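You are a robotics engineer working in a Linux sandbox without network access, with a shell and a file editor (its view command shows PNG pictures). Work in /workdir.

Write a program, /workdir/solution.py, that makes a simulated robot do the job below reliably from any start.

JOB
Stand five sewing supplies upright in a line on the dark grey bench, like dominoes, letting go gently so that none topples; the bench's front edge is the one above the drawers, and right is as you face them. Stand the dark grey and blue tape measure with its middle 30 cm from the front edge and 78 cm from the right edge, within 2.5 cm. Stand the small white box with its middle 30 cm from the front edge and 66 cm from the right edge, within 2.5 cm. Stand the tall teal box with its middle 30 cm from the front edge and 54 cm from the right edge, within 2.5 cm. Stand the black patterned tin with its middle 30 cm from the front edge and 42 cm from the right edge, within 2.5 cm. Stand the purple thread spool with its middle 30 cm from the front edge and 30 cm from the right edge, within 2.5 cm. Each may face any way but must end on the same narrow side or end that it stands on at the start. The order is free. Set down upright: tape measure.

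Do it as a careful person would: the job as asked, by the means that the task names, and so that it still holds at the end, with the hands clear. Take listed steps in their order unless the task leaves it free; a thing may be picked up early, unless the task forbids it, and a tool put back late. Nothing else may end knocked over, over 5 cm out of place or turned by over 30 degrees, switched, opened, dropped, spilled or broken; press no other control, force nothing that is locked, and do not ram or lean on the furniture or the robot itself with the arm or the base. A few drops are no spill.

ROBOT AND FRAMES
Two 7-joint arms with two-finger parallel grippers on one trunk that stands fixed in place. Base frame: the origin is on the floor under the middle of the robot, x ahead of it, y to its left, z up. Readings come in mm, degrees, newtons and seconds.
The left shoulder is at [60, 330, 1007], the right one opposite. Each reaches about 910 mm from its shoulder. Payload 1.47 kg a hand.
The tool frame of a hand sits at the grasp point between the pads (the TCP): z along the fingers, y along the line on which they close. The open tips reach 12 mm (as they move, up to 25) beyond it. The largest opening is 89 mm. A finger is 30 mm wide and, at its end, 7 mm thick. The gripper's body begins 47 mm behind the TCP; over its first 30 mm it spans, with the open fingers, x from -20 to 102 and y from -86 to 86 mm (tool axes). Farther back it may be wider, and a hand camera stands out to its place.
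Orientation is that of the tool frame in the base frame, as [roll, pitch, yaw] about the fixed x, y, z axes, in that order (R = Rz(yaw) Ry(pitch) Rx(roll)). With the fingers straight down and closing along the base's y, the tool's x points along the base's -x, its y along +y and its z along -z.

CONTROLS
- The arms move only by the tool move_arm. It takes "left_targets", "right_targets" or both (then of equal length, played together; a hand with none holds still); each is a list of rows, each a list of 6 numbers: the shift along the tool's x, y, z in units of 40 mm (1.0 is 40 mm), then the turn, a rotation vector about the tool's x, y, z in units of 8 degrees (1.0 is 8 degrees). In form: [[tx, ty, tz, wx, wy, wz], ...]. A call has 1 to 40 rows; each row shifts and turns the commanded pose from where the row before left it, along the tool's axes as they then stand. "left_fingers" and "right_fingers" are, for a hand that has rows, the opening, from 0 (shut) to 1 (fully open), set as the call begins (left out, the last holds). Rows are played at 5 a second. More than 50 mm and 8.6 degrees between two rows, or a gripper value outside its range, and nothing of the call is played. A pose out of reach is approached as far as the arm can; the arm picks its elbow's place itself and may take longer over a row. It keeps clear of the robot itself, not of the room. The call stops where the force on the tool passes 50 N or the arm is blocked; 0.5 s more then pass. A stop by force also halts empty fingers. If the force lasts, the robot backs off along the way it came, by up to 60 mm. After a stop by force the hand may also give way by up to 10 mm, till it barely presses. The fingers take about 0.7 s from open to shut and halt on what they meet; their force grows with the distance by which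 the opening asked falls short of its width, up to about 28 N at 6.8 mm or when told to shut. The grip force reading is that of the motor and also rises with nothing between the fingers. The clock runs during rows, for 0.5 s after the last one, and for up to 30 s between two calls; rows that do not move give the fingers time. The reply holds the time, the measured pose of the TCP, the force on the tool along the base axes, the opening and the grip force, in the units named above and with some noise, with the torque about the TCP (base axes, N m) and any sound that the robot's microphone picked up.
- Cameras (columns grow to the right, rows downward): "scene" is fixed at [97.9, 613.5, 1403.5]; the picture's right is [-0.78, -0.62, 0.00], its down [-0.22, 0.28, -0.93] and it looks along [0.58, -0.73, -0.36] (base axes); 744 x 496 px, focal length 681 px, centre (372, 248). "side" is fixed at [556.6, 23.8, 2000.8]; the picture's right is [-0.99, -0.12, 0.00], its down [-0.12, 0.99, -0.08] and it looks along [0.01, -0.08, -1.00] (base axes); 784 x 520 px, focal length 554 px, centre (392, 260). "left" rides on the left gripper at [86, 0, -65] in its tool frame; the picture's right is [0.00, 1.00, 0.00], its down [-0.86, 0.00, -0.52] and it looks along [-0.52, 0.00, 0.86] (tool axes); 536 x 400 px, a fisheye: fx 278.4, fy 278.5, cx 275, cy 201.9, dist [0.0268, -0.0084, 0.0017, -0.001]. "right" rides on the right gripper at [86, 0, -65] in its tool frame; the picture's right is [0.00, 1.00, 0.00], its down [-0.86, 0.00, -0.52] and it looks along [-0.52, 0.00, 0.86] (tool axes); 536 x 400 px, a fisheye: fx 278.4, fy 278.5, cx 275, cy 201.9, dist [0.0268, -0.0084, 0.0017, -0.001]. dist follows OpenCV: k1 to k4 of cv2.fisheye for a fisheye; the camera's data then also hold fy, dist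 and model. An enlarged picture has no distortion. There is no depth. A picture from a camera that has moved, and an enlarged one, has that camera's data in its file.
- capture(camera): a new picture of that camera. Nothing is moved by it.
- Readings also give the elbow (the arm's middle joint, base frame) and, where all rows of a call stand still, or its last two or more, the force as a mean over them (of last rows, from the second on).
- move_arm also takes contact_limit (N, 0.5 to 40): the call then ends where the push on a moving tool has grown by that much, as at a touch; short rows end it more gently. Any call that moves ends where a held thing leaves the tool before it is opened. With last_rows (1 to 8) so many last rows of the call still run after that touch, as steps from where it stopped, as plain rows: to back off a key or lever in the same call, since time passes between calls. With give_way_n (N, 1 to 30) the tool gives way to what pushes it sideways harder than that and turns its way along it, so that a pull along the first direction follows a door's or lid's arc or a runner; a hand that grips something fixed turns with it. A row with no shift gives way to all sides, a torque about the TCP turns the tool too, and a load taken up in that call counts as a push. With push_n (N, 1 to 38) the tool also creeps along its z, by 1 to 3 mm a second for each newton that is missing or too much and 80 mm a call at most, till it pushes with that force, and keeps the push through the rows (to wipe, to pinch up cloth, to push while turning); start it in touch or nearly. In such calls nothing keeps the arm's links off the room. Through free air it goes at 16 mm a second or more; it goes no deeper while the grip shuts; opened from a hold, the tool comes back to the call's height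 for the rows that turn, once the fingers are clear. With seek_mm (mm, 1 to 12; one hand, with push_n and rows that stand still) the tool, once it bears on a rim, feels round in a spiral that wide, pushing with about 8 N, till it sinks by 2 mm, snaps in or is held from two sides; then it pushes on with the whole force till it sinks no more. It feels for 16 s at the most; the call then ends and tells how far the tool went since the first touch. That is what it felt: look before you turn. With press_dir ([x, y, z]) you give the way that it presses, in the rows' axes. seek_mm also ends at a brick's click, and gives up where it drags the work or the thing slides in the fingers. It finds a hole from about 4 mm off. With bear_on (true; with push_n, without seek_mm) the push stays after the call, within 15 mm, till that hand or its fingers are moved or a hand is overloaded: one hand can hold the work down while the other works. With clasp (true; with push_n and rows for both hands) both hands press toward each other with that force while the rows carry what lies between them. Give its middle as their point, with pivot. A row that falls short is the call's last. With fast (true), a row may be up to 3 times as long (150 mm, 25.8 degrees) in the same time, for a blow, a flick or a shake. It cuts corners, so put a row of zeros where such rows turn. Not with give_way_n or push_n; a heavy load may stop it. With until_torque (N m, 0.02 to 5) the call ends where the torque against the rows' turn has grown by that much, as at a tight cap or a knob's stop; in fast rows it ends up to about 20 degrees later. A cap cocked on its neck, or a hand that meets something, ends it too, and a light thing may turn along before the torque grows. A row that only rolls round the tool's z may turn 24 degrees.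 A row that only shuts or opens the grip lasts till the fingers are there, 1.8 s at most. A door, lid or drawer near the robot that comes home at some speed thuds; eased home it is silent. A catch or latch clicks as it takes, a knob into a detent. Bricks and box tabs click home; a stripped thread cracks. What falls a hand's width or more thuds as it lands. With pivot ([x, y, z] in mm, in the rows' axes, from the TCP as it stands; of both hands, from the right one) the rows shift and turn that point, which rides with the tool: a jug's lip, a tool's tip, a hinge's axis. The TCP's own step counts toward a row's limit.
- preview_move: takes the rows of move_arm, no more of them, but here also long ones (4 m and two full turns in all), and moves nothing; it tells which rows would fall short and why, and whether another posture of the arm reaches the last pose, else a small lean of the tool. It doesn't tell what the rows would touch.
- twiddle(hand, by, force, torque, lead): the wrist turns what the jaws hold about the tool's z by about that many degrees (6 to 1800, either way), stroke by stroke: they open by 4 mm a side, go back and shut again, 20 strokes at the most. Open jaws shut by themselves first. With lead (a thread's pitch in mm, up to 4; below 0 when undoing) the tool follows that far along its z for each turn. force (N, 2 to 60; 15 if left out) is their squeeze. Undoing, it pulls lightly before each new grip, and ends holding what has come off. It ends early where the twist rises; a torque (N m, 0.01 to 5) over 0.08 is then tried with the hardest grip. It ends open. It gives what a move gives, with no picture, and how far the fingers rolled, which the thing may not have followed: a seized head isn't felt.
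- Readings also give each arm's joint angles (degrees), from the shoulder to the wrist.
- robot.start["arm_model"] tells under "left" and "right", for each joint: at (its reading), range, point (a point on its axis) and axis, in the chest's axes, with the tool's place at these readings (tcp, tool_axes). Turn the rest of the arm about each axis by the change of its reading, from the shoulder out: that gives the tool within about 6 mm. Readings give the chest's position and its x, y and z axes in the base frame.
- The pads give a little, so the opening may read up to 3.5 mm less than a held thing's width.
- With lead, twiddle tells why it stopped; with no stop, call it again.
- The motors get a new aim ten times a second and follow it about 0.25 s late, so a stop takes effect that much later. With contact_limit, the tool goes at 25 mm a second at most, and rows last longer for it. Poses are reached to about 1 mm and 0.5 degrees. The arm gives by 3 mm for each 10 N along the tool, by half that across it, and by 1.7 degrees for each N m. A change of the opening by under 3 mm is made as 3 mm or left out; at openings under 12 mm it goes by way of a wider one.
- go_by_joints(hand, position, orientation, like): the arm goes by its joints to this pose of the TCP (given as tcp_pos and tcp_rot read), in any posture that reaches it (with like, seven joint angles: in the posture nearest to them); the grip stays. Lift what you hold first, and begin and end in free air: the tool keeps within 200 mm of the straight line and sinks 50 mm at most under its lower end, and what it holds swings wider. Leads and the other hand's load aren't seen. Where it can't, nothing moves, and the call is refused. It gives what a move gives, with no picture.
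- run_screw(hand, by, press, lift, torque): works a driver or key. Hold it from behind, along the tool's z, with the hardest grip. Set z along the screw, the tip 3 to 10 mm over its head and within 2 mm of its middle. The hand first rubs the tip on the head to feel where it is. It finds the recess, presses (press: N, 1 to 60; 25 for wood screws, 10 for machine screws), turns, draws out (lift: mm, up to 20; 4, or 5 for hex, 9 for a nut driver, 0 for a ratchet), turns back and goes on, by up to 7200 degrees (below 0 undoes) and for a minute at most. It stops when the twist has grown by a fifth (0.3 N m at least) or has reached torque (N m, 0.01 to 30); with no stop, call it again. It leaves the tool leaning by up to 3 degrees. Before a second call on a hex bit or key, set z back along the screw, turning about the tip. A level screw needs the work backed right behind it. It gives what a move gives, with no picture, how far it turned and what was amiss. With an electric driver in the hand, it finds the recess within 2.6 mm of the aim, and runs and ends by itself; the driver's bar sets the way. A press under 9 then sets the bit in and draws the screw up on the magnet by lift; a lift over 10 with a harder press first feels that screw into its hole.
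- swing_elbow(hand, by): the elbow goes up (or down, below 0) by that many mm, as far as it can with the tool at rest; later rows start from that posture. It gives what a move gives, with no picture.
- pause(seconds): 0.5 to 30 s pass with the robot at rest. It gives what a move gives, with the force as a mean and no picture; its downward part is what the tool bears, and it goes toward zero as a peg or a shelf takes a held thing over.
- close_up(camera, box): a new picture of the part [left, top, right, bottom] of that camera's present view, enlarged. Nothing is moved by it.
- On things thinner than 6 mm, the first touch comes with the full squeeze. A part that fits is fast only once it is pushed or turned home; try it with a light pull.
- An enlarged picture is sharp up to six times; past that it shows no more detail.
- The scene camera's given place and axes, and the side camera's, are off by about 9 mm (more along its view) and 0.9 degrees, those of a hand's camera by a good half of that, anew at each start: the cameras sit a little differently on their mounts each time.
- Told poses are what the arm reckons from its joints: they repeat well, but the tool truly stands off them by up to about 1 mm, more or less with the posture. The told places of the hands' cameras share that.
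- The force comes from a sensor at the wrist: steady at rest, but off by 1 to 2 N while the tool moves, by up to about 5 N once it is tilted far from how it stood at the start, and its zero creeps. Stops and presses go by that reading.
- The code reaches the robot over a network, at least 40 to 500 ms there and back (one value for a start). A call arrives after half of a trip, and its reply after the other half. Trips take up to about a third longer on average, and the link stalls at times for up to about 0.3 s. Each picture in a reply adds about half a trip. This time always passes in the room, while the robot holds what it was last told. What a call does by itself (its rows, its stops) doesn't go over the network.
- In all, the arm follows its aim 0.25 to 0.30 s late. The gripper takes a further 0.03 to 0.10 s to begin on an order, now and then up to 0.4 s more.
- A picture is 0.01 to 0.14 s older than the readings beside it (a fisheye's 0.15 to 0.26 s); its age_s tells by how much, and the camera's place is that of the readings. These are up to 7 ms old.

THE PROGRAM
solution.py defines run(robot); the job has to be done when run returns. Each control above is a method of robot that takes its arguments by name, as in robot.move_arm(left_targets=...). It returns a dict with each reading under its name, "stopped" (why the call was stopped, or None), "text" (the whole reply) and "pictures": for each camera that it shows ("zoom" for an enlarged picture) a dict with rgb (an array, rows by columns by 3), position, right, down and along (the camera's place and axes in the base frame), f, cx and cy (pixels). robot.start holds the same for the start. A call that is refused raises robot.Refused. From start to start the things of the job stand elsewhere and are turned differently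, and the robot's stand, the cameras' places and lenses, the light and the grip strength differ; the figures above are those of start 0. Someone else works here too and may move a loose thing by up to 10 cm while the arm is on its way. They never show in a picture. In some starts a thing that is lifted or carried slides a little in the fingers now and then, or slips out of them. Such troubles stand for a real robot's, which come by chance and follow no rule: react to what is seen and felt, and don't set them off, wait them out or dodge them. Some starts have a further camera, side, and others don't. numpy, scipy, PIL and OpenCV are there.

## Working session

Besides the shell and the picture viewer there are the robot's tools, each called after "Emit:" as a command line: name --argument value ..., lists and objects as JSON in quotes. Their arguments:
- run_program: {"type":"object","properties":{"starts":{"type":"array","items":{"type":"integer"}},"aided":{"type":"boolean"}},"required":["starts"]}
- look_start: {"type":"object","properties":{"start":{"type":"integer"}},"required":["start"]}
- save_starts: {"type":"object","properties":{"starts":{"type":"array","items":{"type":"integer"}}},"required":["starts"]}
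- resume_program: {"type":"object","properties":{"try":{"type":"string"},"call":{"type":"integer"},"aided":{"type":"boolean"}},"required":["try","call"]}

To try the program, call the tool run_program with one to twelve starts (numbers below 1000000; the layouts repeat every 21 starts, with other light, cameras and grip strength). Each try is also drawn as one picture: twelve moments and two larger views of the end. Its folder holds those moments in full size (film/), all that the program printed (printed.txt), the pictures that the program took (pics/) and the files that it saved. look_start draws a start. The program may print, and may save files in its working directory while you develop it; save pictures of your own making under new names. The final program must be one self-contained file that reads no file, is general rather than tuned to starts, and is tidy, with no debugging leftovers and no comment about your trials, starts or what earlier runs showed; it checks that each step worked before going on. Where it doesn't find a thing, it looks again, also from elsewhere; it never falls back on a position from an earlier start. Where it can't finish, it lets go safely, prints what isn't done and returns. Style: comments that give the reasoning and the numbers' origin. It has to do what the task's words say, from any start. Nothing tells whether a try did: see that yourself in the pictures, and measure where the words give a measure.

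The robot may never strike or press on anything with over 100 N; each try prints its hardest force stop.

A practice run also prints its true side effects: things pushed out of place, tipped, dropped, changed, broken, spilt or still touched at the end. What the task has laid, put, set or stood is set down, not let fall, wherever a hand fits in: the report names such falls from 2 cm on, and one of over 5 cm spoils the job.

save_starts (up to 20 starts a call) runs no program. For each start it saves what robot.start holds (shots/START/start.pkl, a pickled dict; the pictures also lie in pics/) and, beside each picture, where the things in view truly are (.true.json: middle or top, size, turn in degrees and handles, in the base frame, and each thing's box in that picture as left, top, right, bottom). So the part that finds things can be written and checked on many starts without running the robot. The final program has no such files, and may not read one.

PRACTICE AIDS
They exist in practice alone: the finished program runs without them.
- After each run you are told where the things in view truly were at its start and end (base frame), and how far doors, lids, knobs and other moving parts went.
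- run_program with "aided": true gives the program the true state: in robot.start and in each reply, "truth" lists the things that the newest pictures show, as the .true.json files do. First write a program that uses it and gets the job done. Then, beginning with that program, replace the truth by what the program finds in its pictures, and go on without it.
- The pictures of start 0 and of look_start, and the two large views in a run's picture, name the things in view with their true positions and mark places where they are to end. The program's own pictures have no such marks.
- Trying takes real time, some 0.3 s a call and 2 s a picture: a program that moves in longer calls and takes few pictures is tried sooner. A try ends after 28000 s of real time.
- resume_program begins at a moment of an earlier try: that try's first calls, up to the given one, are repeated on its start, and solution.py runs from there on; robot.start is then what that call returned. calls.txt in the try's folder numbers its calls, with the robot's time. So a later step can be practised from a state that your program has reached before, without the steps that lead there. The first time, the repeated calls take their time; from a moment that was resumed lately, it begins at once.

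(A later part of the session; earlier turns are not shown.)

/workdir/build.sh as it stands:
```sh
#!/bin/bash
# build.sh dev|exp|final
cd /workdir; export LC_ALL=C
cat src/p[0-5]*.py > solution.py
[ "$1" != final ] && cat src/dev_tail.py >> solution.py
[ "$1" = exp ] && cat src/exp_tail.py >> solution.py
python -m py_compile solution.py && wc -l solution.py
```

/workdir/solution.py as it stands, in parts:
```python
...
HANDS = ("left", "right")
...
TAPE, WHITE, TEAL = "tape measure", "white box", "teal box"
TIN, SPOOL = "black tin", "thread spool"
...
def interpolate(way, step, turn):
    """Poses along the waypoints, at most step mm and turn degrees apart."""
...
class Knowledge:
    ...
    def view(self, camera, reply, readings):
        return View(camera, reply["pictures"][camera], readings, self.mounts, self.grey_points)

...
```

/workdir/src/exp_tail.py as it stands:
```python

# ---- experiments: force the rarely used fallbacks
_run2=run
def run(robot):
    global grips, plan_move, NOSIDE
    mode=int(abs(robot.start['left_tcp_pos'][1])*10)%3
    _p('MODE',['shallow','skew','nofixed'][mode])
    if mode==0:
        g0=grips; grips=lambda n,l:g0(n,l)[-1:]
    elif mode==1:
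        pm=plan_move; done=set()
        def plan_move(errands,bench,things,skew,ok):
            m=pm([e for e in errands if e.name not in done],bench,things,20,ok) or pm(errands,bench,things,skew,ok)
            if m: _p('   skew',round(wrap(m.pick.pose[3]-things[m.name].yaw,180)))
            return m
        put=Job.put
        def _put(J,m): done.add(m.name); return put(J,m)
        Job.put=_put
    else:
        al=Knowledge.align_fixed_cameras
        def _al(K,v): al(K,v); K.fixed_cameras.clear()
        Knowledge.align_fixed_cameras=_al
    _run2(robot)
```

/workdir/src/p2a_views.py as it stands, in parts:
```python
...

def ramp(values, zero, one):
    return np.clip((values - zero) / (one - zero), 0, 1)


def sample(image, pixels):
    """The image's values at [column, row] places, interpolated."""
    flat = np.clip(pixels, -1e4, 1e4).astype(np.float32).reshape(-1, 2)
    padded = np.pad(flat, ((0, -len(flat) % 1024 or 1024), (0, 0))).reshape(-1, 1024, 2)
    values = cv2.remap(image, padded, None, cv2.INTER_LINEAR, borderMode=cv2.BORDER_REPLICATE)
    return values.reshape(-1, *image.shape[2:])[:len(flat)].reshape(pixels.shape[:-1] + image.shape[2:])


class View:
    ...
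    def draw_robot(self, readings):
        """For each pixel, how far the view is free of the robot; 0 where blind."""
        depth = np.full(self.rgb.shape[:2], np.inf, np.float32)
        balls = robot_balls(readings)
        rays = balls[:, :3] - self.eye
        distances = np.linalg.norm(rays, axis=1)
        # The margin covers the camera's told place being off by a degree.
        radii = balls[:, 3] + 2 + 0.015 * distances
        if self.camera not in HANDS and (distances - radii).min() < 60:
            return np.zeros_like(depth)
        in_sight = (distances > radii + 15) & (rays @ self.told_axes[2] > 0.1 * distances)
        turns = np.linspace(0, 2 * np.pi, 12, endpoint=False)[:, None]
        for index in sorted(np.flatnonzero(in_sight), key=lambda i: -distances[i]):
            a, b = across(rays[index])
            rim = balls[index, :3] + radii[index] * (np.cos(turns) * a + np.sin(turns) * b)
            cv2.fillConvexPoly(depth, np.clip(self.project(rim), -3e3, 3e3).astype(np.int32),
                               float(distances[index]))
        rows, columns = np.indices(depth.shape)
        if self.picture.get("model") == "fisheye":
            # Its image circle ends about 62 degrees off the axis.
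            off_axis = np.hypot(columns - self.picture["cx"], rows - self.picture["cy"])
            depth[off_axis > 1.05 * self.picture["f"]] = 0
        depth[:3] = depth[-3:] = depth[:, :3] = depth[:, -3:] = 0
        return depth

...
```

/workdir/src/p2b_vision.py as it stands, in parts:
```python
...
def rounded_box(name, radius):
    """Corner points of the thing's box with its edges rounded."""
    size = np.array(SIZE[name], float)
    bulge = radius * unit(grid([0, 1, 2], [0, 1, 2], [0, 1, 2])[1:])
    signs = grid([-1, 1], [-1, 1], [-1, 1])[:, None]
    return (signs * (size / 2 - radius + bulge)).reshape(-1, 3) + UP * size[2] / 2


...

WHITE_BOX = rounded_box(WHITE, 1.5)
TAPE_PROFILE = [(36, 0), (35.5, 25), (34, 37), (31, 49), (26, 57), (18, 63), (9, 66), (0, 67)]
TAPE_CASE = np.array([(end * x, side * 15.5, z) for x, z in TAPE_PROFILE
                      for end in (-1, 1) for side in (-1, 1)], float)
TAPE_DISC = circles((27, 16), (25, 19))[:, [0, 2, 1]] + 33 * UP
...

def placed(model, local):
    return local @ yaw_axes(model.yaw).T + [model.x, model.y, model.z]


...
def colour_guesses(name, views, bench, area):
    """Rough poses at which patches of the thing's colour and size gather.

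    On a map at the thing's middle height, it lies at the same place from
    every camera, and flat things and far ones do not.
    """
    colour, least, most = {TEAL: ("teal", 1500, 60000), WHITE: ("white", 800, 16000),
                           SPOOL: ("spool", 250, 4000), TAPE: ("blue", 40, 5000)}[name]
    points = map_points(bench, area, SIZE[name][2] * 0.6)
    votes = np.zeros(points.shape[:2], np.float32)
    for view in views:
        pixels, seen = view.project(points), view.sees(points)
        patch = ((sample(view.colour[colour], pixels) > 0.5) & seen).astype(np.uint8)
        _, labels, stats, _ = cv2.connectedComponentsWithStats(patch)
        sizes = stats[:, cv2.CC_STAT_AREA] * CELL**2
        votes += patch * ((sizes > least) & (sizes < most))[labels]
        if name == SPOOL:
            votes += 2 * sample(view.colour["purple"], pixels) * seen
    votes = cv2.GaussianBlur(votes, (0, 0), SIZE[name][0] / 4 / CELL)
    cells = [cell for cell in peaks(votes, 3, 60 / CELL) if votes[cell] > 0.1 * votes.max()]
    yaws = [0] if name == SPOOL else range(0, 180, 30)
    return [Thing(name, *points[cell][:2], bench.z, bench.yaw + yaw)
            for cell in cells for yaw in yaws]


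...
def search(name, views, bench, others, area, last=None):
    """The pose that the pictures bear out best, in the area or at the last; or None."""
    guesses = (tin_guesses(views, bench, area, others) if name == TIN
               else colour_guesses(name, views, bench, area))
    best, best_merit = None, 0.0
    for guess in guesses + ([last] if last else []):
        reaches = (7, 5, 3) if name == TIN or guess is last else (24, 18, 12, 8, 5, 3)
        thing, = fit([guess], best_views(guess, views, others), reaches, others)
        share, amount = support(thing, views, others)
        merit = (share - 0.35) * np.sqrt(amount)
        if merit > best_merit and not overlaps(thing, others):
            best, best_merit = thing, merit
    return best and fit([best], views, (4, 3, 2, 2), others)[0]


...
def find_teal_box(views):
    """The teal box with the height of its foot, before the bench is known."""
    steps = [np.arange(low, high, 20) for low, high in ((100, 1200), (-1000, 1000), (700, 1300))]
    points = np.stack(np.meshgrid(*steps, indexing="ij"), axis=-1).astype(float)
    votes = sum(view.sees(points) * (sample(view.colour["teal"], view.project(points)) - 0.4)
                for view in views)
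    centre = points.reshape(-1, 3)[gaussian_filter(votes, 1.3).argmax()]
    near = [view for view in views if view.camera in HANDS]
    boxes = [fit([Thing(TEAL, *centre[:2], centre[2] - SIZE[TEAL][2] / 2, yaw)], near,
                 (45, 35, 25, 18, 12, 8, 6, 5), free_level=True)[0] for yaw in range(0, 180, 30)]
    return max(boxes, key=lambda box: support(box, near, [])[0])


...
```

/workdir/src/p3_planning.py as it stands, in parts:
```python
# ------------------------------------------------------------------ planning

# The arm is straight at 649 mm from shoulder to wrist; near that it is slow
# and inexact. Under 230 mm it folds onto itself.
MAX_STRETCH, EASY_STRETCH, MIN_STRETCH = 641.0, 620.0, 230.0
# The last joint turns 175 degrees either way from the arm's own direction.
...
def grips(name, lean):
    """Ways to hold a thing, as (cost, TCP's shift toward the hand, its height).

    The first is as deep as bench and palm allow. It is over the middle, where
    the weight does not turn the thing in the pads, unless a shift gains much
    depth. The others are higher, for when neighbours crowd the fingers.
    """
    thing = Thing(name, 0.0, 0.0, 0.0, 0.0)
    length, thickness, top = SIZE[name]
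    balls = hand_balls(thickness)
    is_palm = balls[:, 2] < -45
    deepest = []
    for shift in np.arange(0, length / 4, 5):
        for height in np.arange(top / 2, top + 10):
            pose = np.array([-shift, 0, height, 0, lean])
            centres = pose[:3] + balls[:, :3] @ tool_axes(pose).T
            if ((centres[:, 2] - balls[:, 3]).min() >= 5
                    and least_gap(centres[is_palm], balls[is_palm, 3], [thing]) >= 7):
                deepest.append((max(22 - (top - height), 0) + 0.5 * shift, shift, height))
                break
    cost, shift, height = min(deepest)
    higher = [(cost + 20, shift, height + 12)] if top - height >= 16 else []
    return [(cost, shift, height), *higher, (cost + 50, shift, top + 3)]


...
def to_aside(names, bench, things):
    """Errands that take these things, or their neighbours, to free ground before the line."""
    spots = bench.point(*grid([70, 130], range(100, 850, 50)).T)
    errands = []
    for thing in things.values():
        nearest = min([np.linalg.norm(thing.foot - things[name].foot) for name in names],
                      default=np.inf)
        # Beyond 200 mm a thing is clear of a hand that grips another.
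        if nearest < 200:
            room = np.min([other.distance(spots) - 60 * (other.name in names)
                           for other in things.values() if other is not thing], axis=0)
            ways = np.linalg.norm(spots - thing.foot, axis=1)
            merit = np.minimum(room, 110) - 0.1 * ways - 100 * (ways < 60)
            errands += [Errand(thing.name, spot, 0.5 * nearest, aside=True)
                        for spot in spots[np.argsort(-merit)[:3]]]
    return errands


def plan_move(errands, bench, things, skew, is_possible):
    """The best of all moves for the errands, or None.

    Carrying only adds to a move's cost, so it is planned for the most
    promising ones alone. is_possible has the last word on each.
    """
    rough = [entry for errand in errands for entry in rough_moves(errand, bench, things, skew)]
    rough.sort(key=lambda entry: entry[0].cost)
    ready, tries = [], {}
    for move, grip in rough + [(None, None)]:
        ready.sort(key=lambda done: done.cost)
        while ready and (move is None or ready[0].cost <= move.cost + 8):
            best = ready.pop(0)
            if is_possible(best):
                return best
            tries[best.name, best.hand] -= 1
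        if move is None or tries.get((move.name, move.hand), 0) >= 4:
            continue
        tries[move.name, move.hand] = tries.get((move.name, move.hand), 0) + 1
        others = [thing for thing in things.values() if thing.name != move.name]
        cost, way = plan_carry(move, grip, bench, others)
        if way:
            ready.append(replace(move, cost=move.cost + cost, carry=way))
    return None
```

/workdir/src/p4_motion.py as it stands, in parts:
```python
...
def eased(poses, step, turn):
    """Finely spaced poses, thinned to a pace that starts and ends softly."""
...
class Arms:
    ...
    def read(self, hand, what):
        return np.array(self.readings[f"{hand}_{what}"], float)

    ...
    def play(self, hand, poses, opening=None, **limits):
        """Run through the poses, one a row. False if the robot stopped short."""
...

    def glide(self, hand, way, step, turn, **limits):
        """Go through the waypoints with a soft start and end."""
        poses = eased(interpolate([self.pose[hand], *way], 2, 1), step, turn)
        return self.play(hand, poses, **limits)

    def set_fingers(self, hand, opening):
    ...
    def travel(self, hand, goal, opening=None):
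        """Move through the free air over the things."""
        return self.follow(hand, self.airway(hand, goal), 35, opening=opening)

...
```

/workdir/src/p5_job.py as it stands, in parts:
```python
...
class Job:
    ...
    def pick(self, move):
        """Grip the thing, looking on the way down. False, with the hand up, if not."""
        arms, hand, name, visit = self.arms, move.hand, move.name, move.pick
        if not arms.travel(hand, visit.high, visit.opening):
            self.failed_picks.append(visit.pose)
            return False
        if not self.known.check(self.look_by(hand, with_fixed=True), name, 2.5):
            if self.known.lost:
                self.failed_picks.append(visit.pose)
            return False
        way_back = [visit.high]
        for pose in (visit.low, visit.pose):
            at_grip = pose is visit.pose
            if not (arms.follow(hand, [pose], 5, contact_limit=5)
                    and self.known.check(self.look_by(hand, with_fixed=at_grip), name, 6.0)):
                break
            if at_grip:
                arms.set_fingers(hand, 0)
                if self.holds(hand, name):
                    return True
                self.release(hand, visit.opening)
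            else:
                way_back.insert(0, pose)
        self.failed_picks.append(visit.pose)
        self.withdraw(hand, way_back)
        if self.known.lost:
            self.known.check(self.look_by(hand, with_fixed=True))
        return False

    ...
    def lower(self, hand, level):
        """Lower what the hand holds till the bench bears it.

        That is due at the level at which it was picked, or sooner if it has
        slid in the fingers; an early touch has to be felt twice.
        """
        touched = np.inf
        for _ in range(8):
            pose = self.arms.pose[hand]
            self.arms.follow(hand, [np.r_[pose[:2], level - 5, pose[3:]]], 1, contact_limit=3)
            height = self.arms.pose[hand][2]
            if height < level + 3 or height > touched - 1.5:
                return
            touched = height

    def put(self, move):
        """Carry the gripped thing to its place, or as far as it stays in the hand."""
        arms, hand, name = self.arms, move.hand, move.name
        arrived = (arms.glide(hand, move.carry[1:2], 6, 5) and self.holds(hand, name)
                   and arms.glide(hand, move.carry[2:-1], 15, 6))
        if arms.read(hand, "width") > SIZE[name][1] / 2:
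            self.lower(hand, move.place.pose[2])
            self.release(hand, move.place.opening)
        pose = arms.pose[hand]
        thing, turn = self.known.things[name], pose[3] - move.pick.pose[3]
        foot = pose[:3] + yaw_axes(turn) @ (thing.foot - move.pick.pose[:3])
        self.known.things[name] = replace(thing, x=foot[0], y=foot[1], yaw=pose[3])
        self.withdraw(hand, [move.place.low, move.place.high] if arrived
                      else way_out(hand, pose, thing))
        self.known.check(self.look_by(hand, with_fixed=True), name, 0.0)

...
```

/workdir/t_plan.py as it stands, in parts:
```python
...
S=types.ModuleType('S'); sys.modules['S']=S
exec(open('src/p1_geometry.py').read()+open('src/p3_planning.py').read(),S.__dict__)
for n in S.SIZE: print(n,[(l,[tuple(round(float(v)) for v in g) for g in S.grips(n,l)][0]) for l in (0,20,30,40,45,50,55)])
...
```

```bash
cd /workdir && python - <<'EOF'
def sub(p,pairs):
    s=open(p).read()
    for a,b in pairs:
        assert s.count(a)==1,(p,a,s.count(a))
        s=s.replace(a,b)
    open(p,'w').write(s)

sub('src/p2a_views.py',[
('''    padded = np.pad(flat, ((0, -len(flat) % 1024 or 1024), (0, 0))).reshape(-1, 1024, 2)
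    values = cv2.remap(image, padded, None, cv2.INTER_LINEAR, borderMode=cv2.BORDER_REPLICATE)
    return values.reshape(-1, *image.shape[2:])[:len(flat)].reshape(pixels.shape[:-1] + image.shape[2:])
''','''    # remap takes no very long rows, so the places are folded into a block.
    padded = np.pad(flat, ((0, -len(flat) % 1024 or 1024), (0, 0))).reshape(-1, 1024, 2)
    values = cv2.remap(image, padded, None, cv2.INTER_LINEAR, borderMode=cv2.BORDER_REPLICATE)
    channels = image.shape[2:]
    return values.reshape(-1, *channels)[:len(flat)].reshape(pixels.shape[:-1] + channels)
'''),
('''def ramp(values, zero, one):
''','''def ramp(values, zero, one):
    """A soft threshold, from 0 at the one value to 1 at the other."""
'''),
('''        if self.camera not in HANDS and (distances - radii).min() < 60:
''','''        # An arm right before a fixed camera may hide any part of its picture.
        if self.camera not in HANDS and (distances - radii).min() < 60:
'''),
])
sub('src/p2b_vision.py',[
('''WHITE_BOX = rounded_box(WHITE, 1.5)
''','''WHITE_BOX = rounded_box(WHITE, 1.5)
# The tape measure's case is a dome on a flat foot, given as (half length,
# height), with a blue disc on each flank.
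'''),
('''def placed(model, local):
''','''def placed(model, local):
    """Points given about a thing's foot or the bench's corner, in the base frame."""
'''),
('''    colour, least, most = {TEAL:''','''    # A patch's area in square mm runs from a partly hidden face to a slanting view.
    colour, least, most = {TEAL:'''),
('''        reaches = (7, 5, 3) if name == TIN or guess is last else (24, 18, 12, 8, 5, 3)
''','''        # Only the guesses by colour are rough enough to need a wide search.
        reaches = (7, 5, 3) if name == TIN or guess is last else (24, 18, 12, 8, 5, 3)
'''),
('''    """The teal box with the height of its foot, before the bench is known."""
''','''    """The teal box with the height of its foot, before the bench is known.

    It stands where, in all the space before the robot, most views show teal.
    """
'''),
])
sub('src/p3_planning.py',[
('''# ------------------------------------------------------------------ planning

''','''# ------------------------------------------------------------------ planning
# Plans are ranked by a cost in points. One point is 50 mm of carrying; a gap of
# 10 mm to a neighbour costs 14, and carrying a thing over others 70 or more.

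'''),
('''            if ((centres[:, 2] - balls[:, 3]).min() >= 5
''','''            # The tips keep 5 mm from the bench and the palm 7 mm from the thing.
            # With the TCP 22 mm under the top, the pads lie on it in full.
            if ((centres[:, 2] - balls[:, 3]).min() >= 5
'''),
('''        # Beyond 200 mm a thing is clear of a hand that grips another.
        if nearest < 200:
''','''        # Beyond 200 mm a thing is clear of a hand that grips another.
        if nearest < 200:
            # The best spots are near, yet leave the hand 110 mm of room, and
            # more round the things that are stuck. A step of under 60 mm frees none.
'''),
('''    rough = [entry for errand''','''    rough = [entry for errand'''),
('''        while ready and (move is None or ready[0].cost <= move.cost + 8):
''','''        # No carry costs much under 8, so no later move can beat such a one.
        while ready and (move is None or ready[0].cost <= move.cost + 8):
'''),
])
sub('src/p4_motion.py',[
('''    def glide(self, hand, way, step, turn, **limits):
        """Go through the waypoints with a soft start and end."""
        poses = eased(interpolate([self.pose[hand], *way], 2, 1), step, turn)
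        return self.play(hand, poses, **limits)
''','''    def glide(self, hand, way, step, turn):
        """Go through the waypoints with a soft start and end."""
        return self.play(hand, eased(interpolate([self.pose[hand], *way], 2, 1), step, turn))
'''),
('''        """Move through the free air over the things."""
''','''        """Move through the free air over the things, well under a row's 50 mm."""
'''),
])
sub('src/p5_job.py',[
('''        """Grip the thing, looking on the way down. False, with the hand up, if not."""
''','''        """Grip the thing, looking on the way down. False, with the hand up, if not.

        From above, a thing 2.5 mm off is worth a new plan; lower down, 6 mm
        still fit between the fingers. 5 N is just over the force's noise.
        """
'''),
('''        slid in the fingers; an early touch has to be felt twice.
''','''        slid in the fingers. The force is off by up to 2 N in motion, so 3 N
        count as a touch, and an early touch has to be felt twice.
'''),
('''        """Carry the gripped thing to its place, or as far as it stays in the hand."""
''','''        """Carry the gripped thing to its place, or as far as it stays in the hand.

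        At 15 mm a row, 75 mm a second, one that slips out is too slow to topple.
        The last look tells where it has really come to stand.
        """
'''),
])
EOF
./build.sh final; awk 'length>100{print FILENAME": "FNR": "length}' solution.py; cat src/p5_job.py | sed -n '1,125p'
```

```text
1562 solution.py
# ------------------------------------------------------------------- the job

# A thing counts as placed within this distance. That leaves more than half of
# the 25 mm allowed for errors in measuring it and the bench's edges.
PLACED = 10.0

# Both hands see the whole bench from here, at the height at which they start.
OVERVIEW = {"left": np.array([500.0, 300, 1290, 0, 40]),
            "right": np.array([500.0, -300, 1290, 0, 40])}
# An idle hand waits here, out of the other's way.
PARKED = {"left": np.array([430.0, 550, 1250, 0, 25]),
          "right": np.array([430.0, -550, 1250, 0, 25])}

# Rounds of near views, as (u, v, heading against u) for each hand. They cover
# the front and right edges and the ground before the line from several sides.
TOURS = (
    {"right": [(130, 150, -60), (150, 330, 75), (230, 470, 0)],
     "left": [(200, 560, 0), (150, 820, -75), (130, 760, 55)]},
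    {"right": [(90, 120, 30), (260, 250, -20), (70, 420, -15)],
     "left": [(70, 620, 15), (270, 680, -40), (120, 880, -20)]},
)
TOUR_HEIGHT, TOUR_LEAN = 255.0, 30.0


class Job:
    def __init__(self, robot):
        self.robot = robot
        self.arms = Arms(robot)
        self.known = Knowledge(robot)
        self.failed_picks = []
        self.set_aside = set()

    # ---- looking

    def look(self, *cameras):
        return [self.known.view(camera, self.robot.capture(camera=camera), self.arms.readings)
                for camera in cameras]

    def look_by(self, hand, with_fixed=False):
        self.arms.settle(hand)
        return self.look(hand, *(self.known.fixed_cameras if with_fixed else []))

    def park(self, hand):
        away = np.linalg.norm(self.arms.pose[hand] - PARKED[hand]) > 5
        if away and not self.arms.retire(hand, PARKED[hand]):
            raise Trouble(f"the {hand} hand cannot get out of the way")

    def overview(self, heading=0):
        views = []
        for hand in HANDS:
            self.arms.retire(hand, OVERVIEW[hand] + [0, 0, 0, heading, 0])
            views += self.look_by(hand)
        return views

    def tour(self, stations):
        """Near views from the stations, or from as close to them as the arms reach."""
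        bench, views = self.known.bench, []
        for hand in HANDS:
            self.park(hand)
        for hand, spots in stations.items():
            for u, v, turn in spots:
                point = bench.point(u, v, TOUR_HEIGHT)
                pose = within_reach(hand, np.r_[point, untwisted(hand, point, bench.yaw + turn),
                                                TOUR_LEAN])
                if self.arms.can_follow(hand, self.arms.airway(hand, pose)):
                    self.arms.travel(hand, pose)
                    views += self.look_by(hand)
            self.park(hand)
        return views + self.look(*self.known.fixed_cameras)

    def survey(self):
        """Find the bench and the supplies, with more views until that succeeds."""
        start, known = self.robot.start, self.known
        views = [known.view(camera, start, start) for camera in start["pictures"]]
        for heading in (0, -35, 35):
            views += self.overview(heading)
            if known.sketch_bench(views):
                break
        else:
            raise Trouble("the bench with the teal box was not found")
        for stations in TOURS:
            views += self.tour(stations)
            if known.measure_all(views):
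                return known.align_fixed_cameras(views)
        raise Trouble("the bench's edges were not found")

    def find_lost(self):
        """Look all over the bench again, from other sides if need be."""
        known, views = self.known, []
        last = [known.things[name] for name in known.lost & set(known.things)]
        for stations in TOURS:
            views += self.tour(stations)
            known.search_lost(views)
            if not known.lost:
                known.hard_to_see |= {thing.name for thing in last if thing.offset(
                    known.things[thing.name]) <= ROUGH_TOLERANCE}
                return
        raise Trouble(f"not seen standing anywhere: {', '.join(sorted(known.lost))}")

    # ---- choosing

    def prepare(self, move):
        """Clear the other hand away and ask the robot whether it can make the move."""
        if any(np.abs(move.pick.pose - pose).max() < 4.5 for pose in self.failed_picks):
            return False
        self.park(next(hand for hand in HANDS if hand != move.hand))
        return self.arms.can_follow(move.hand, [
            *self.arms.airway(move.hand, move.pick.high), move.pick.low, *move.carry,
            move.place.low, move.place.high])

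    def choose(self, names):
        """The next move: a thing to its place or, where none can go, one aside.

        What was set aside waits for the others, as it had been in their way.
        """
        bench, things = self.known.bench, self.known.things
        waiting = [name for name in names if name not in self.set_aside]
        for errands in (to_places(waiting, bench),
                        [errand for errand in to_aside(waiting, bench, things)
                         if errand.name not in self.set_aside],
                        to_places([name for name in names if name in self.set_aside], bench)):
            # A thing that stands crosswise and far off may only be reached askew.
            for skew in (0, 10, 20):
                if move := plan_move(errands, bench, things, skew, self.prepare):
                    return move
```

```bash
cd /workdir && ls && cat build.sh && wc -l solution.py && cat brief.sh
```

```text
__pycache__
_all.py
brief.sh
build.sh
cal.pkl
data.py
grip.py
lib.py
mont.py
o1.txt
o2.txt
o3.txt
pics
runs
shots
solution.py
src
start0
stats.py
summ.py
sup.pkl
t1.py
t_cal.py
t_chk.py
t_crop.py
t_dist.py
t_edge.py
t_fix.py
t_fore.py
t_joints.py
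t_look.py
t_mc.py
t_mc2.py
t_plan.py
t_show.py
t_stuck.py
t_sup.py
t_sup2.py
t_vis.py
truth.py
v1_dev.py
viz
#!/bin/bash
# build.sh dev|exp|final
cd /workdir; export LC_ALL=C
cat src/p[0-5]*.py > solution.py
[ "$1" != final ] && cat src/dev_tail.py >> solution.py
[ "$1" = exp ] && cat src/exp_tail.py >> solution.py
python -m py_compile solution.py && wc -l solution.py
1562 solution.py
#!/bin/bash
for d in "$@"; do echo "== $d $(grep -c . $d/out.txt) $(grep -E '^fixed' $d/out.txt | cut -d']' -f1) $(grep -c UNWIND $d/out.txt)unw $(grep 'NO SIDE' $d/out.txt)"; grep -E "CHANGED|LOST|found|refused|REFUSED|OUT OF|Traceback|Error|lim=None|lim=5|miss [0-9][0-9]|sketch False|measure False|lift [2-9]|lift 1[0-9][0-9]|cost [0-9][0-9][0-9]" $d/out.txt | cut -c1-175; done
```

```bash
cd /workdir && sed -n 1,420p solution.py
```

```text
"""Stand five sewing supplies upright in a line on the bench.

The bench's edges and the supplies are found by fitting their known shapes to
pictures from several sides. Then one supply after another is gripped across
its thickness, carried just above the bench, lowered till the bench bears it
and let go. Fresh pictures are compared with what is known before each grip and
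after each release, and the plan is made anew whenever something has changed.
"""

import contextlib
import itertools
from dataclasses import dataclass, replace
from functools import lru_cache

import cv2
import numpy as np
from scipy.ndimage import gaussian_filter
from scipy.spatial.transform import Rotation

# Lengths are in mm, angles in degrees and forces in N, in the base frame. On
# the bench, u is the distance from the front edge and v that from the right.

HANDS = ("left", "right")
UP = np.array([0.0, 0.0, 1.0])

TAPE, WHITE, TEAL = "tape measure", "white box", "teal box"
TIN, SPOOL = "black tin", "thread spool"

# The places that the job names.
GOAL_U = 300.0
GOAL_V = {TAPE: 780.0, WHITE: 660.0, TEAL: 540.0, TIN: 420.0, SPOOL: 300.0}

# The supplies' own measures as they stand: length, thickness, height. Only
# the thickness fits between the fingers, but for the round spool.
SIZE = {TAPE: (72, 32, 67), WHITE: (90, 50, 50), TEAL: (115, 60, 135),
        TIN: (150, 60, 110), SPOOL: (28, 28, 43)}
TALLEST = max(size[2] for size in SIZE.values())


# ---------------------------------------------------------------- geometry

def wrap(angle, period=360.0):
    """The equivalent angle that is nearest to zero."""
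    return (angle + period / 2) % period - period / 2


def unit(vectors):
    return vectors / np.maximum(np.linalg.norm(vectors, axis=-1, keepdims=True), 1e-9)


def bearing(vector):
    return np.degrees(np.arctan2(vector[..., 1], vector[..., 0]))


def yaw_axes(yaw):
    c, s = np.cos(np.radians(yaw)), np.sin(np.radians(yaw))
    return np.array([[c, -s, 0.0], [s, c, 0.0], [0.0, 0.0, 1.0]])


def grid(*values):
    """All combinations of the values, one to a row."""
    return np.array(list(itertools.product(*values)), float)


@dataclass(frozen=True)
class Bench:
    """The front right corner of the top, and the direction of u."""
    x: float
    y: float
    z: float
    yaw: float

    def point(self, u, v, height=0.0):
        local = np.stack(np.broadcast_arrays(u, v, height), axis=-1)
        return local @ yaw_axes(self.yaw).T + [self.x, self.y, self.z]

    def local(self, points):
        return (points - np.array([self.x, self.y, self.z])) @ yaw_axes(self.yaw)

    def goal(self, name):
        return self.point(GOAL_U, GOAL_V[name])


@dataclass(frozen=True)
class Thing:
    """A standing supply: the middle of its foot and the way its length runs."""
    name: str
    x: float
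    y: float
    z: float
    yaw: float

    @property
    def foot(self):
        return np.array([self.x, self.y, self.z])

    @property
    def size(self):
        return np.array(SIZE[self.name], float)

    @property
    def centre(self):
        return self.foot + UP * self.size[2] / 2

    def distance(self, points):
        """How far the points are from its bounding shape; below 0 inside."""
        local = np.abs((points - self.centre) @ yaw_axes(self.yaw))
        if self.name == SPOOL:
            local[..., 0], local[..., 1] = np.hypot(local[..., 0], local[..., 1]), 0.0
        over = local - self.size / 2
        return np.linalg.norm(np.maximum(over, 0), axis=-1) + np.minimum(over.max(axis=-1), 0)

    def offset(self, other):
        """How far another pose of it is off, as it matters to the fingers.

        That is the sideways shift of its ends; a shift lengthwise counts half.
        """
        along, aside, _ = np.abs((other.foot - self.foot) @ yaw_axes(self.yaw))
        if self.name == SPOOL:
            return np.hypot(along, aside)
        swing = abs(np.sin(np.radians(other.yaw - self.yaw))) * self.size[0] / 2
        return max(along / 2, aside + swing)


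# --------------------------------------------------------- the robot's shape
# A hand's pose is [x, y, z, heading, lean]. The fingers always close level.
# The heading is the side on which the hand's camera sits, and the fingers lean
# that way from straight down, so that the camera rises as the hand leans.

SHOULDER = {"left": np.array([60.0, 330.0, 1007.0]), "right": np.array([60.0, -330.0, 1007.0])}
FULL_OPENING = 89.0

# From arm_model: the two long links, and the wrist joint, which lies 247 mm
# behind the TCP and 76 mm off the tool's axis.
UPPER_ARM, FOREARM, WRIST_BACK, WRIST_ASIDE = 297.7, 351.2, 247.0, 76.0


def tool_axes(poses):
    """The tool's x, y and z as the columns of a matrix, for each pose."""
    heading, lean = np.radians(poses[..., 3]), np.radians(poses[..., 4:5])
    ahead = np.stack([np.cos(heading), np.sin(heading), 0 * heading], axis=-1)
    x = ahead * np.cos(lean) + UP * np.sin(lean)
    z = ahead * np.sin(lean) - UP * np.cos(lean)
    return np.stack([x, np.cross(z, x), z], axis=-1)


def wrist_place(hand, tcp, fingers):
    """The wrist joint, swung round the tool's axis toward the shoulder."""
    hub = tcp - WRIST_BACK * fingers
    back = SHOULDER[hand] - hub
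    return hub + WRIST_ASIDE * unit(back - fingers * np.sum(back * fingers, -1, keepdims=True))


def stretch(hand, poses):
    """The distance from shoulder to wrist at each pose."""
    wrist = wrist_place(hand, poses[..., :3], tool_axes(poses)[..., 2])
    return np.linalg.norm(wrist - SHOULDER[hand], axis=-1)


def elbow_place(hand, wrist):
    """The elbow, taken to be above the line from shoulder to wrist."""
    line = wrist - SHOULDER[hand]
    span = np.linalg.norm(line, axis=-1, keepdims=True)
    cos = np.clip((UPPER_ARM**2 + span**2 - FOREARM**2) / (2 * UPPER_ARM * span), -1, 1)
    along = line / span
    above = unit(UP - along * along[..., 2:])
    return SHOULDER[hand] + UPPER_ARM * (cos * along + np.sqrt(1 - cos**2) * above)


@lru_cache(maxsize=None)
def hand_balls(opening):
    """The hand as balls [x, y, z, radius] in the tool frame, fingers first.

    The measures are the data sheet's, filled in from the gripper's outline.
    The fingers swing on links, so their tips come forward as they shut.
    """
    tip, knuckle_y, knuckle_z = (np.interp(opening, [0, 36, 53, 71, 89], values) for values in (
        [25, 25, 23, 19.5, 12], [52, 69, 75, 82, 88], [-42, -50, -56, -62, -72]))
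    pad = opening / 2
    finger = np.vstack([
        grid([-12.5, -4, 4, 12.5], [pad + 3.5], [tip - 3.5, tip - 10], [3.5]),
        grid([-9, 0, 9], [pad + 7], tip - np.array([17, 25, 33]), [7]),
        grid([-6, 6], [pad + 9], [tip - 45], [9]),
        np.linspace([0, pad + 16, tip - 50, 10], [0, knuckle_y - 7, knuckle_z, 8], 4),
        np.linspace([0, knuckle_y - 14, knuckle_z - 5, 8], [0, 50, -85, 8], 2)])
    body = np.vstack([
        grid([-16, 0, 16], np.linspace(-42, 42, 7), [-54], [9]),
        grid([0], [-27, 0, 27], [-72], [28]),
        grid([0], [-21, 0, 21], [-100], [33]),
        grid([0], [-12, 12], [-128], [38]),
        grid([0], [0], [-160, -195, -230, -265], [46]),
        grid([-47], [-8, 8], [-92, -104, -116], [13]),             # the box on its back
        np.linspace([45, 0, -122, 9], [75, 0, -100, 9], 3),        # the camera's stalk
        [[92, 0, -84, 21]]])                                       # the camera
    return np.vstack([finger, finger * [1, -1, 1, 1], body])


def arm_balls(hand, poses, opening):
    """Centres (pose, ball, xyz) and radii of the hand, wrist and forearm."""
    axes, balls = tool_axes(poses), hand_balls(round(opening))
    centres = poses[:, None, :3] + balls[:, :3] @ axes.transpose(0, 2, 1)
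    wrist = wrist_place(hand, poses[:, :3], axes[..., 2])
    forearm = np.linspace(wrist, elbow_place(hand, wrist), 6, axis=1)
    return np.concatenate([centres, forearm], axis=1), np.r_[balls[:, 3], [62] * 6]


def interpolate(way, step, turn):
    """Poses along the waypoints, at most step mm and turn degrees apart."""
    poses = [np.asarray(way[0], float)[None]]
    for a, b in itertools.pairwise(np.asarray(way, float)):
        count = max(np.linalg.norm((b - a)[:3]) / step, np.linalg.norm((b - a)[3:]) / turn, 1)
        poses.append(np.linspace(a, b, int(np.ceil(count)) + 1)[1:])
    return np.vstack(poses)


# ------------------------------------------------------------------ pictures

def measured_axes(readings, hand):
    return Rotation.from_euler("xyz", readings[f"{hand}_tcp_rot"], degrees=True).as_matrix()


def robot_balls(readings):
    """Both arms, as the readings have them, as balls [x, y, z, radius]."""
    balls = []
    for hand in HANDS:
        tcp, axes = np.array(readings[f"{hand}_tcp_pos"]), measured_axes(readings, hand)
        local = hand_balls(round(readings[f"{hand}_width"]))
        balls.append(np.column_stack([tcp + local[:, :3] @ axes.T, local[:, 3]]))
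        joints = [SHOULDER[hand] - 260 * UP, SHOULDER[hand], readings[f"{hand}_elbow"],
                  wrist_place(hand, tcp, axes[:, 2])]
        # The links bow away from the lines between the joints, the forearm most.
        bow = np.sin(np.linspace(0, np.pi, 8))
        balls += [np.column_stack([np.linspace(a, b, 8), 85 + most * bow])
                  for (a, b), most in zip(itertools.pairwise(joints), (0, 22, 42))]
    return np.vstack(balls)


def ramp(values, zero, one):
    """A soft threshold, from 0 at the one value to 1 at the other."""
    return np.clip((values - zero) / (one - zero), 0, 1)


def sample(image, pixels):
    """The image's values at [column, row] places, interpolated."""
    flat = np.clip(pixels, -1e4, 1e4).astype(np.float32).reshape(-1, 2)
    # remap takes no very long rows, so the places are folded into a block.
    padded = np.pad(flat, ((0, -len(flat) % 1024 or 1024), (0, 0))).reshape(-1, 1024, 2)
    values = cv2.remap(image, padded, None, cv2.INTER_LINEAR, borderMode=cv2.BORDER_REPLICATE)
    channels = image.shape[2:]
    return values.reshape(-1, *channels)[:len(flat)].reshape(pixels.shape[:-1] + channels)


class View:
    """A picture with its camera's geometry and what the robot hides of it.

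    mounts holds, for each camera, how it truly sits against its told place:
    a shift (mm) and a turn (degrees) in its own axes. All views share it.
    """

    def __init__(self, camera, picture, readings, mounts, bench_points=None):
        self.camera, self.picture, self.mounts = camera, picture, mounts
        self.told_axes = np.array([picture["right"], picture["down"], picture["along"]], float)
        self.rgb = cv2.GaussianBlur(picture["rgb"].astype(np.float32), (0, 0), 0.7)
        self.free_depth = self.draw_robot(readings)
        self.balance(bench_points)

    def balance(self, bench_points):
        """Sort the pixels into colours, each with a share from 0 to 1.

        Light and cameras vary, so all is judged against the bench's own grey,
        in logarithms of ratios. The limits lie between the things' colours:
        green over red is about 1.0 for teal, 0.2 for blue and -0.4 for purple;
        blue over green 0.1, 0.4 and 0.6, and -0.2 for the floor; white is
        brighter by 1.0.
        """
        logs = np.log(self.rgb + 6)
        grey = np.median(logs[::8, ::8]) * np.ones(3)
        if bench_points is not None:
            seen = sample(logs, self.project(bench_points[self.sees(bench_points)]))
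            seen = seen[np.ptp(seen, axis=1) < 0.35]
            if len(seen) >= 30:
                grey = np.median(seen, axis=0)
        self.tone = (logs - grey).astype(np.float32)
        red, green, blue = cv2.split(self.tone)
        light, greenish, bluish = (red + green + blue) / 3, green - red, blue - green
        teal = ramp(greenish, 0.25, 0.55) * ramp(bluish, 0.35, 0.22)
        white = (ramp(light, 0.3, 0.6) * ramp(np.abs(greenish), 0.25, 0.15)
                 * ramp(np.abs(bluish + 0.04), 0.2, 0.12))
        purple = ramp(bluish, 0.15, 0.35) * ramp(greenish, -0.05, -0.18)
        self.colour = {
            "teal": teal, "white": white, "purple": purple, "spool": np.maximum(white, purple),
            "lit": white, "pale": ramp(light, -0.4, 0.0) * ramp(bluish, 0.25, 0.15) * (1 - teal),
            "blue": ramp(bluish, 0.14, 0.28) * ramp(greenish, -0.08, 0.04) * (1 - teal),
            "dark": ramp(light, 0.9, 0.6) * ramp(bluish, -0.2, -0.12) * (1 - teal),
            "bench": (ramp(bluish, -0.15, -0.07) * ramp(np.abs(greenish), 0.14, 0.07)
                      * ramp(np.abs(light + 0.05), 0.6, 0.35))}

    @property
    def eye(self):
        return self.picture["position"] + self.mounts[self.camera][:3] @ self.told_axes

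    def project(self, points, mount=None):
        """Pixel places of points in the base frame."""
        mount = self.mounts[self.camera] if mount is None else mount
        local = (points - self.picture["position"]) @ self.told_axes.T - mount[:3]
        local = local @ cv2.Rodrigues(np.radians(mount[3:]))[0]
        if self.picture.get("model") == "fisheye":
            aside = np.maximum(np.hypot(local[..., 0], local[..., 1]), 1e-6)
            angle = np.minimum(np.arctan2(aside, local[..., 2]), 1.6)
            scale = angle * np.polyval([*self.picture["dist"][::-1], 1], angle**2) / aside
        else:
            scale = 1 / np.maximum(local[..., 2], 1e-3)
        focal = [self.picture["f"], self.picture.get("fy", self.picture["f"])]
        # The centre is told from the picture's corner, half a pixel off the first pixel's middle.
        return local[..., :2] * scale[..., None] * focal + [self.picture["cx"] - 0.5,
                                                            self.picture["cy"] - 0.5]

    def draw_robot(self, readings):
        """For each pixel, how far the view is free of the robot; 0 where blind."""
        depth = np.full(self.rgb.shape[:2], np.inf, np.float32)
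        balls = robot_balls(readings)
        rays = balls[:, :3] - self.eye
        distances = np.linalg.norm(rays, axis=1)
        # The margin covers the camera's told place being off by a degree.
        radii = balls[:, 3] + 2 + 0.015 * distances
        # An arm right before a fixed camera may hide any part of its picture.
        if self.camera not in HANDS and (distances - radii).min() < 60:
            return np.zeros_like(depth)
        in_sight = (distances > radii + 15) & (rays @ self.told_axes[2] > 0.1 * distances)
        turns = np.linspace(0, 2 * np.pi, 12, endpoint=False)[:, None]
        for index in sorted(np.flatnonzero(in_sight), key=lambda i: -distances[i]):
            a, b = across(rays[index])
            rim = balls[index, :3] + radii[index] * (np.cos(turns) * a + np.sin(turns) * b)
            cv2.fillConvexPoly(depth, np.clip(self.project(rim), -3e3, 3e3).astype(np.int32),
                               float(distances[index]))
        rows, columns = np.indices(depth.shape)
        if self.picture.get("model") == "fisheye":
            # Its image circle ends about 62 degrees off the axis.
            off_axis = np.hypot(columns - self.picture["cx"], rows - self.picture["cy"])
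            depth[off_axis > 1.05 * self.picture["f"]] = 0
        depth[:3] = depth[-3:] = depth[:, :3] = depth[:, -3:] = 0
        return depth

    def sees(self, points, things=()):
        """Which points are in the picture, behind neither the robot nor the things."""
        pixels = np.clip(np.round(self.project(points)), 0, np.array(self.rgb.shape[1::-1]) - 1)
        pixels, rays = pixels.astype(int), points - self.eye
        seen = self.free_depth[pixels[..., 1], pixels[..., 0]] > np.linalg.norm(rays, axis=-1)
        for thing in things:
            seen &= ~crosses(self.eye, rays, thing)
        return seen


def across(direction):
    """Two unit vectors at right angles to the direction and to each other."""
    along = unit(direction)
    first = unit(np.cross(along, np.eye(3)[np.argmin(np.abs(along))]))
    return first, np.cross(along, first)


def crosses(eye, rays, thing):
    """Which rays from the eye pass through the thing's box, grown by 2 mm."""
    axes = yaw_axes(thing.yaw)
    start, half = (eye - thing.centre) @ axes, thing.size / 2 + 2
    steps = rays @ axes + 1e-9
    one, other = (-half - start) / steps, (half - start) / steps
    enter, leave = np.minimum(one, other).max(axis=-1), np.maximum(one, other).min(axis=-1)
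    return (enter < leave) & (enter < 1) & (leave > 0)


def outline(corners, eye, count):
    """Points round a convex shape's outline as seen from the eye, and their way on."""
    rays = corners - eye
    along = unit(rays.mean(axis=0))
    flat = rays @ np.array(across(along)).T / np.maximum(rays @ along, 1)[:, None]
    ring = cv2.convexHull(flat.astype(np.float32), returnPoints=False)[:, 0]
    ring = np.r_[ring, ring[0]]
    done = np.r_[0, np.cumsum(np.linalg.norm(np.diff(unit(rays[ring]), axis=0), axis=1))]
    marks = (np.arange(count) + 0.5) * done[-1] / count
    side = np.searchsorted(done, marks) - 1
    start, run = corners[ring[side]], np.diff(corners[ring], axis=0)[side]
    share = (marks - done[side]) / np.diff(done)[side]
    return start + share[:, None] * run, unit(run)


# ------------------------------------------------- fitting shapes to pictures

def rounded_box(name, radius):
    """Corner points of the thing's box with its edges rounded."""
    size = np.array(SIZE[name], float)
    bulge = radius * unit(grid([0, 1, 2], [0, 1, 2], [0, 1, 2])[1:])
    signs = grid([-1, 1], [-1, 1], [-1, 1])[:, None]
    return (signs * (size / 2 - radius + bulge)).reshape(-1, 3) + UP * size[2] / 2


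def circles(*layers):
    """Points on level circles, each given as (radius, height)."""
    turns = np.linspace(0, 2 * np.pi, 24, endpoint=False)
    return np.vstack([np.column_stack([radius * np.cos(turns), radius * np.sin(turns),
                                       np.full(len(turns), height)]) for radius, height in layers])


WHITE_BOX = rounded_box(WHITE, 1.5)
# The tape measure's case is a dome on a flat foot, given as (half length,
# height), with a blue disc on each flank.
TAPE_PROFILE = [(36, 0), (35.5, 25), (34, 37), (31, 49), (26, 57), (18, 63), (9, 66), (0, 67)]
TAPE_CASE = np.array([(end * x, side * 15.5, z) for x, z in TAPE_PROFILE
                      for end in (-1, 1) for side in (-1, 1)], float)
TAPE_DISC = circles((27, 16), (25, 19))[:, [0, 2, 1]] + 33 * UP

# How each thing looks, as convex parts: (colour, corner points about its foot,
# side). A part with a side of 1 or -1 shows only from that flank.
PARTS = {
    TEAL: [("teal", rounded_box(TEAL, 2.5), 0)],
    WHITE: [("lit", WHITE_BOX[WHITE_BOX[:, 2] > 25], 0), ("pale", WHITE_BOX, 0)],
    SPOOL: [("lit", circles((13.7, 39), (13.7, 43)), 0),
            ("spool", circles((13.5, 0), (13.5, 43)), 0)],
    TAPE: [("dark", TAPE_CASE, 0), ("blue", TAPE_DISC, 1), ("blue", TAPE_DISC * [1, -1, 1], -1)],
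    TIN: [("dark", rounded_box(TIN, 9.0), 0)],
}
```

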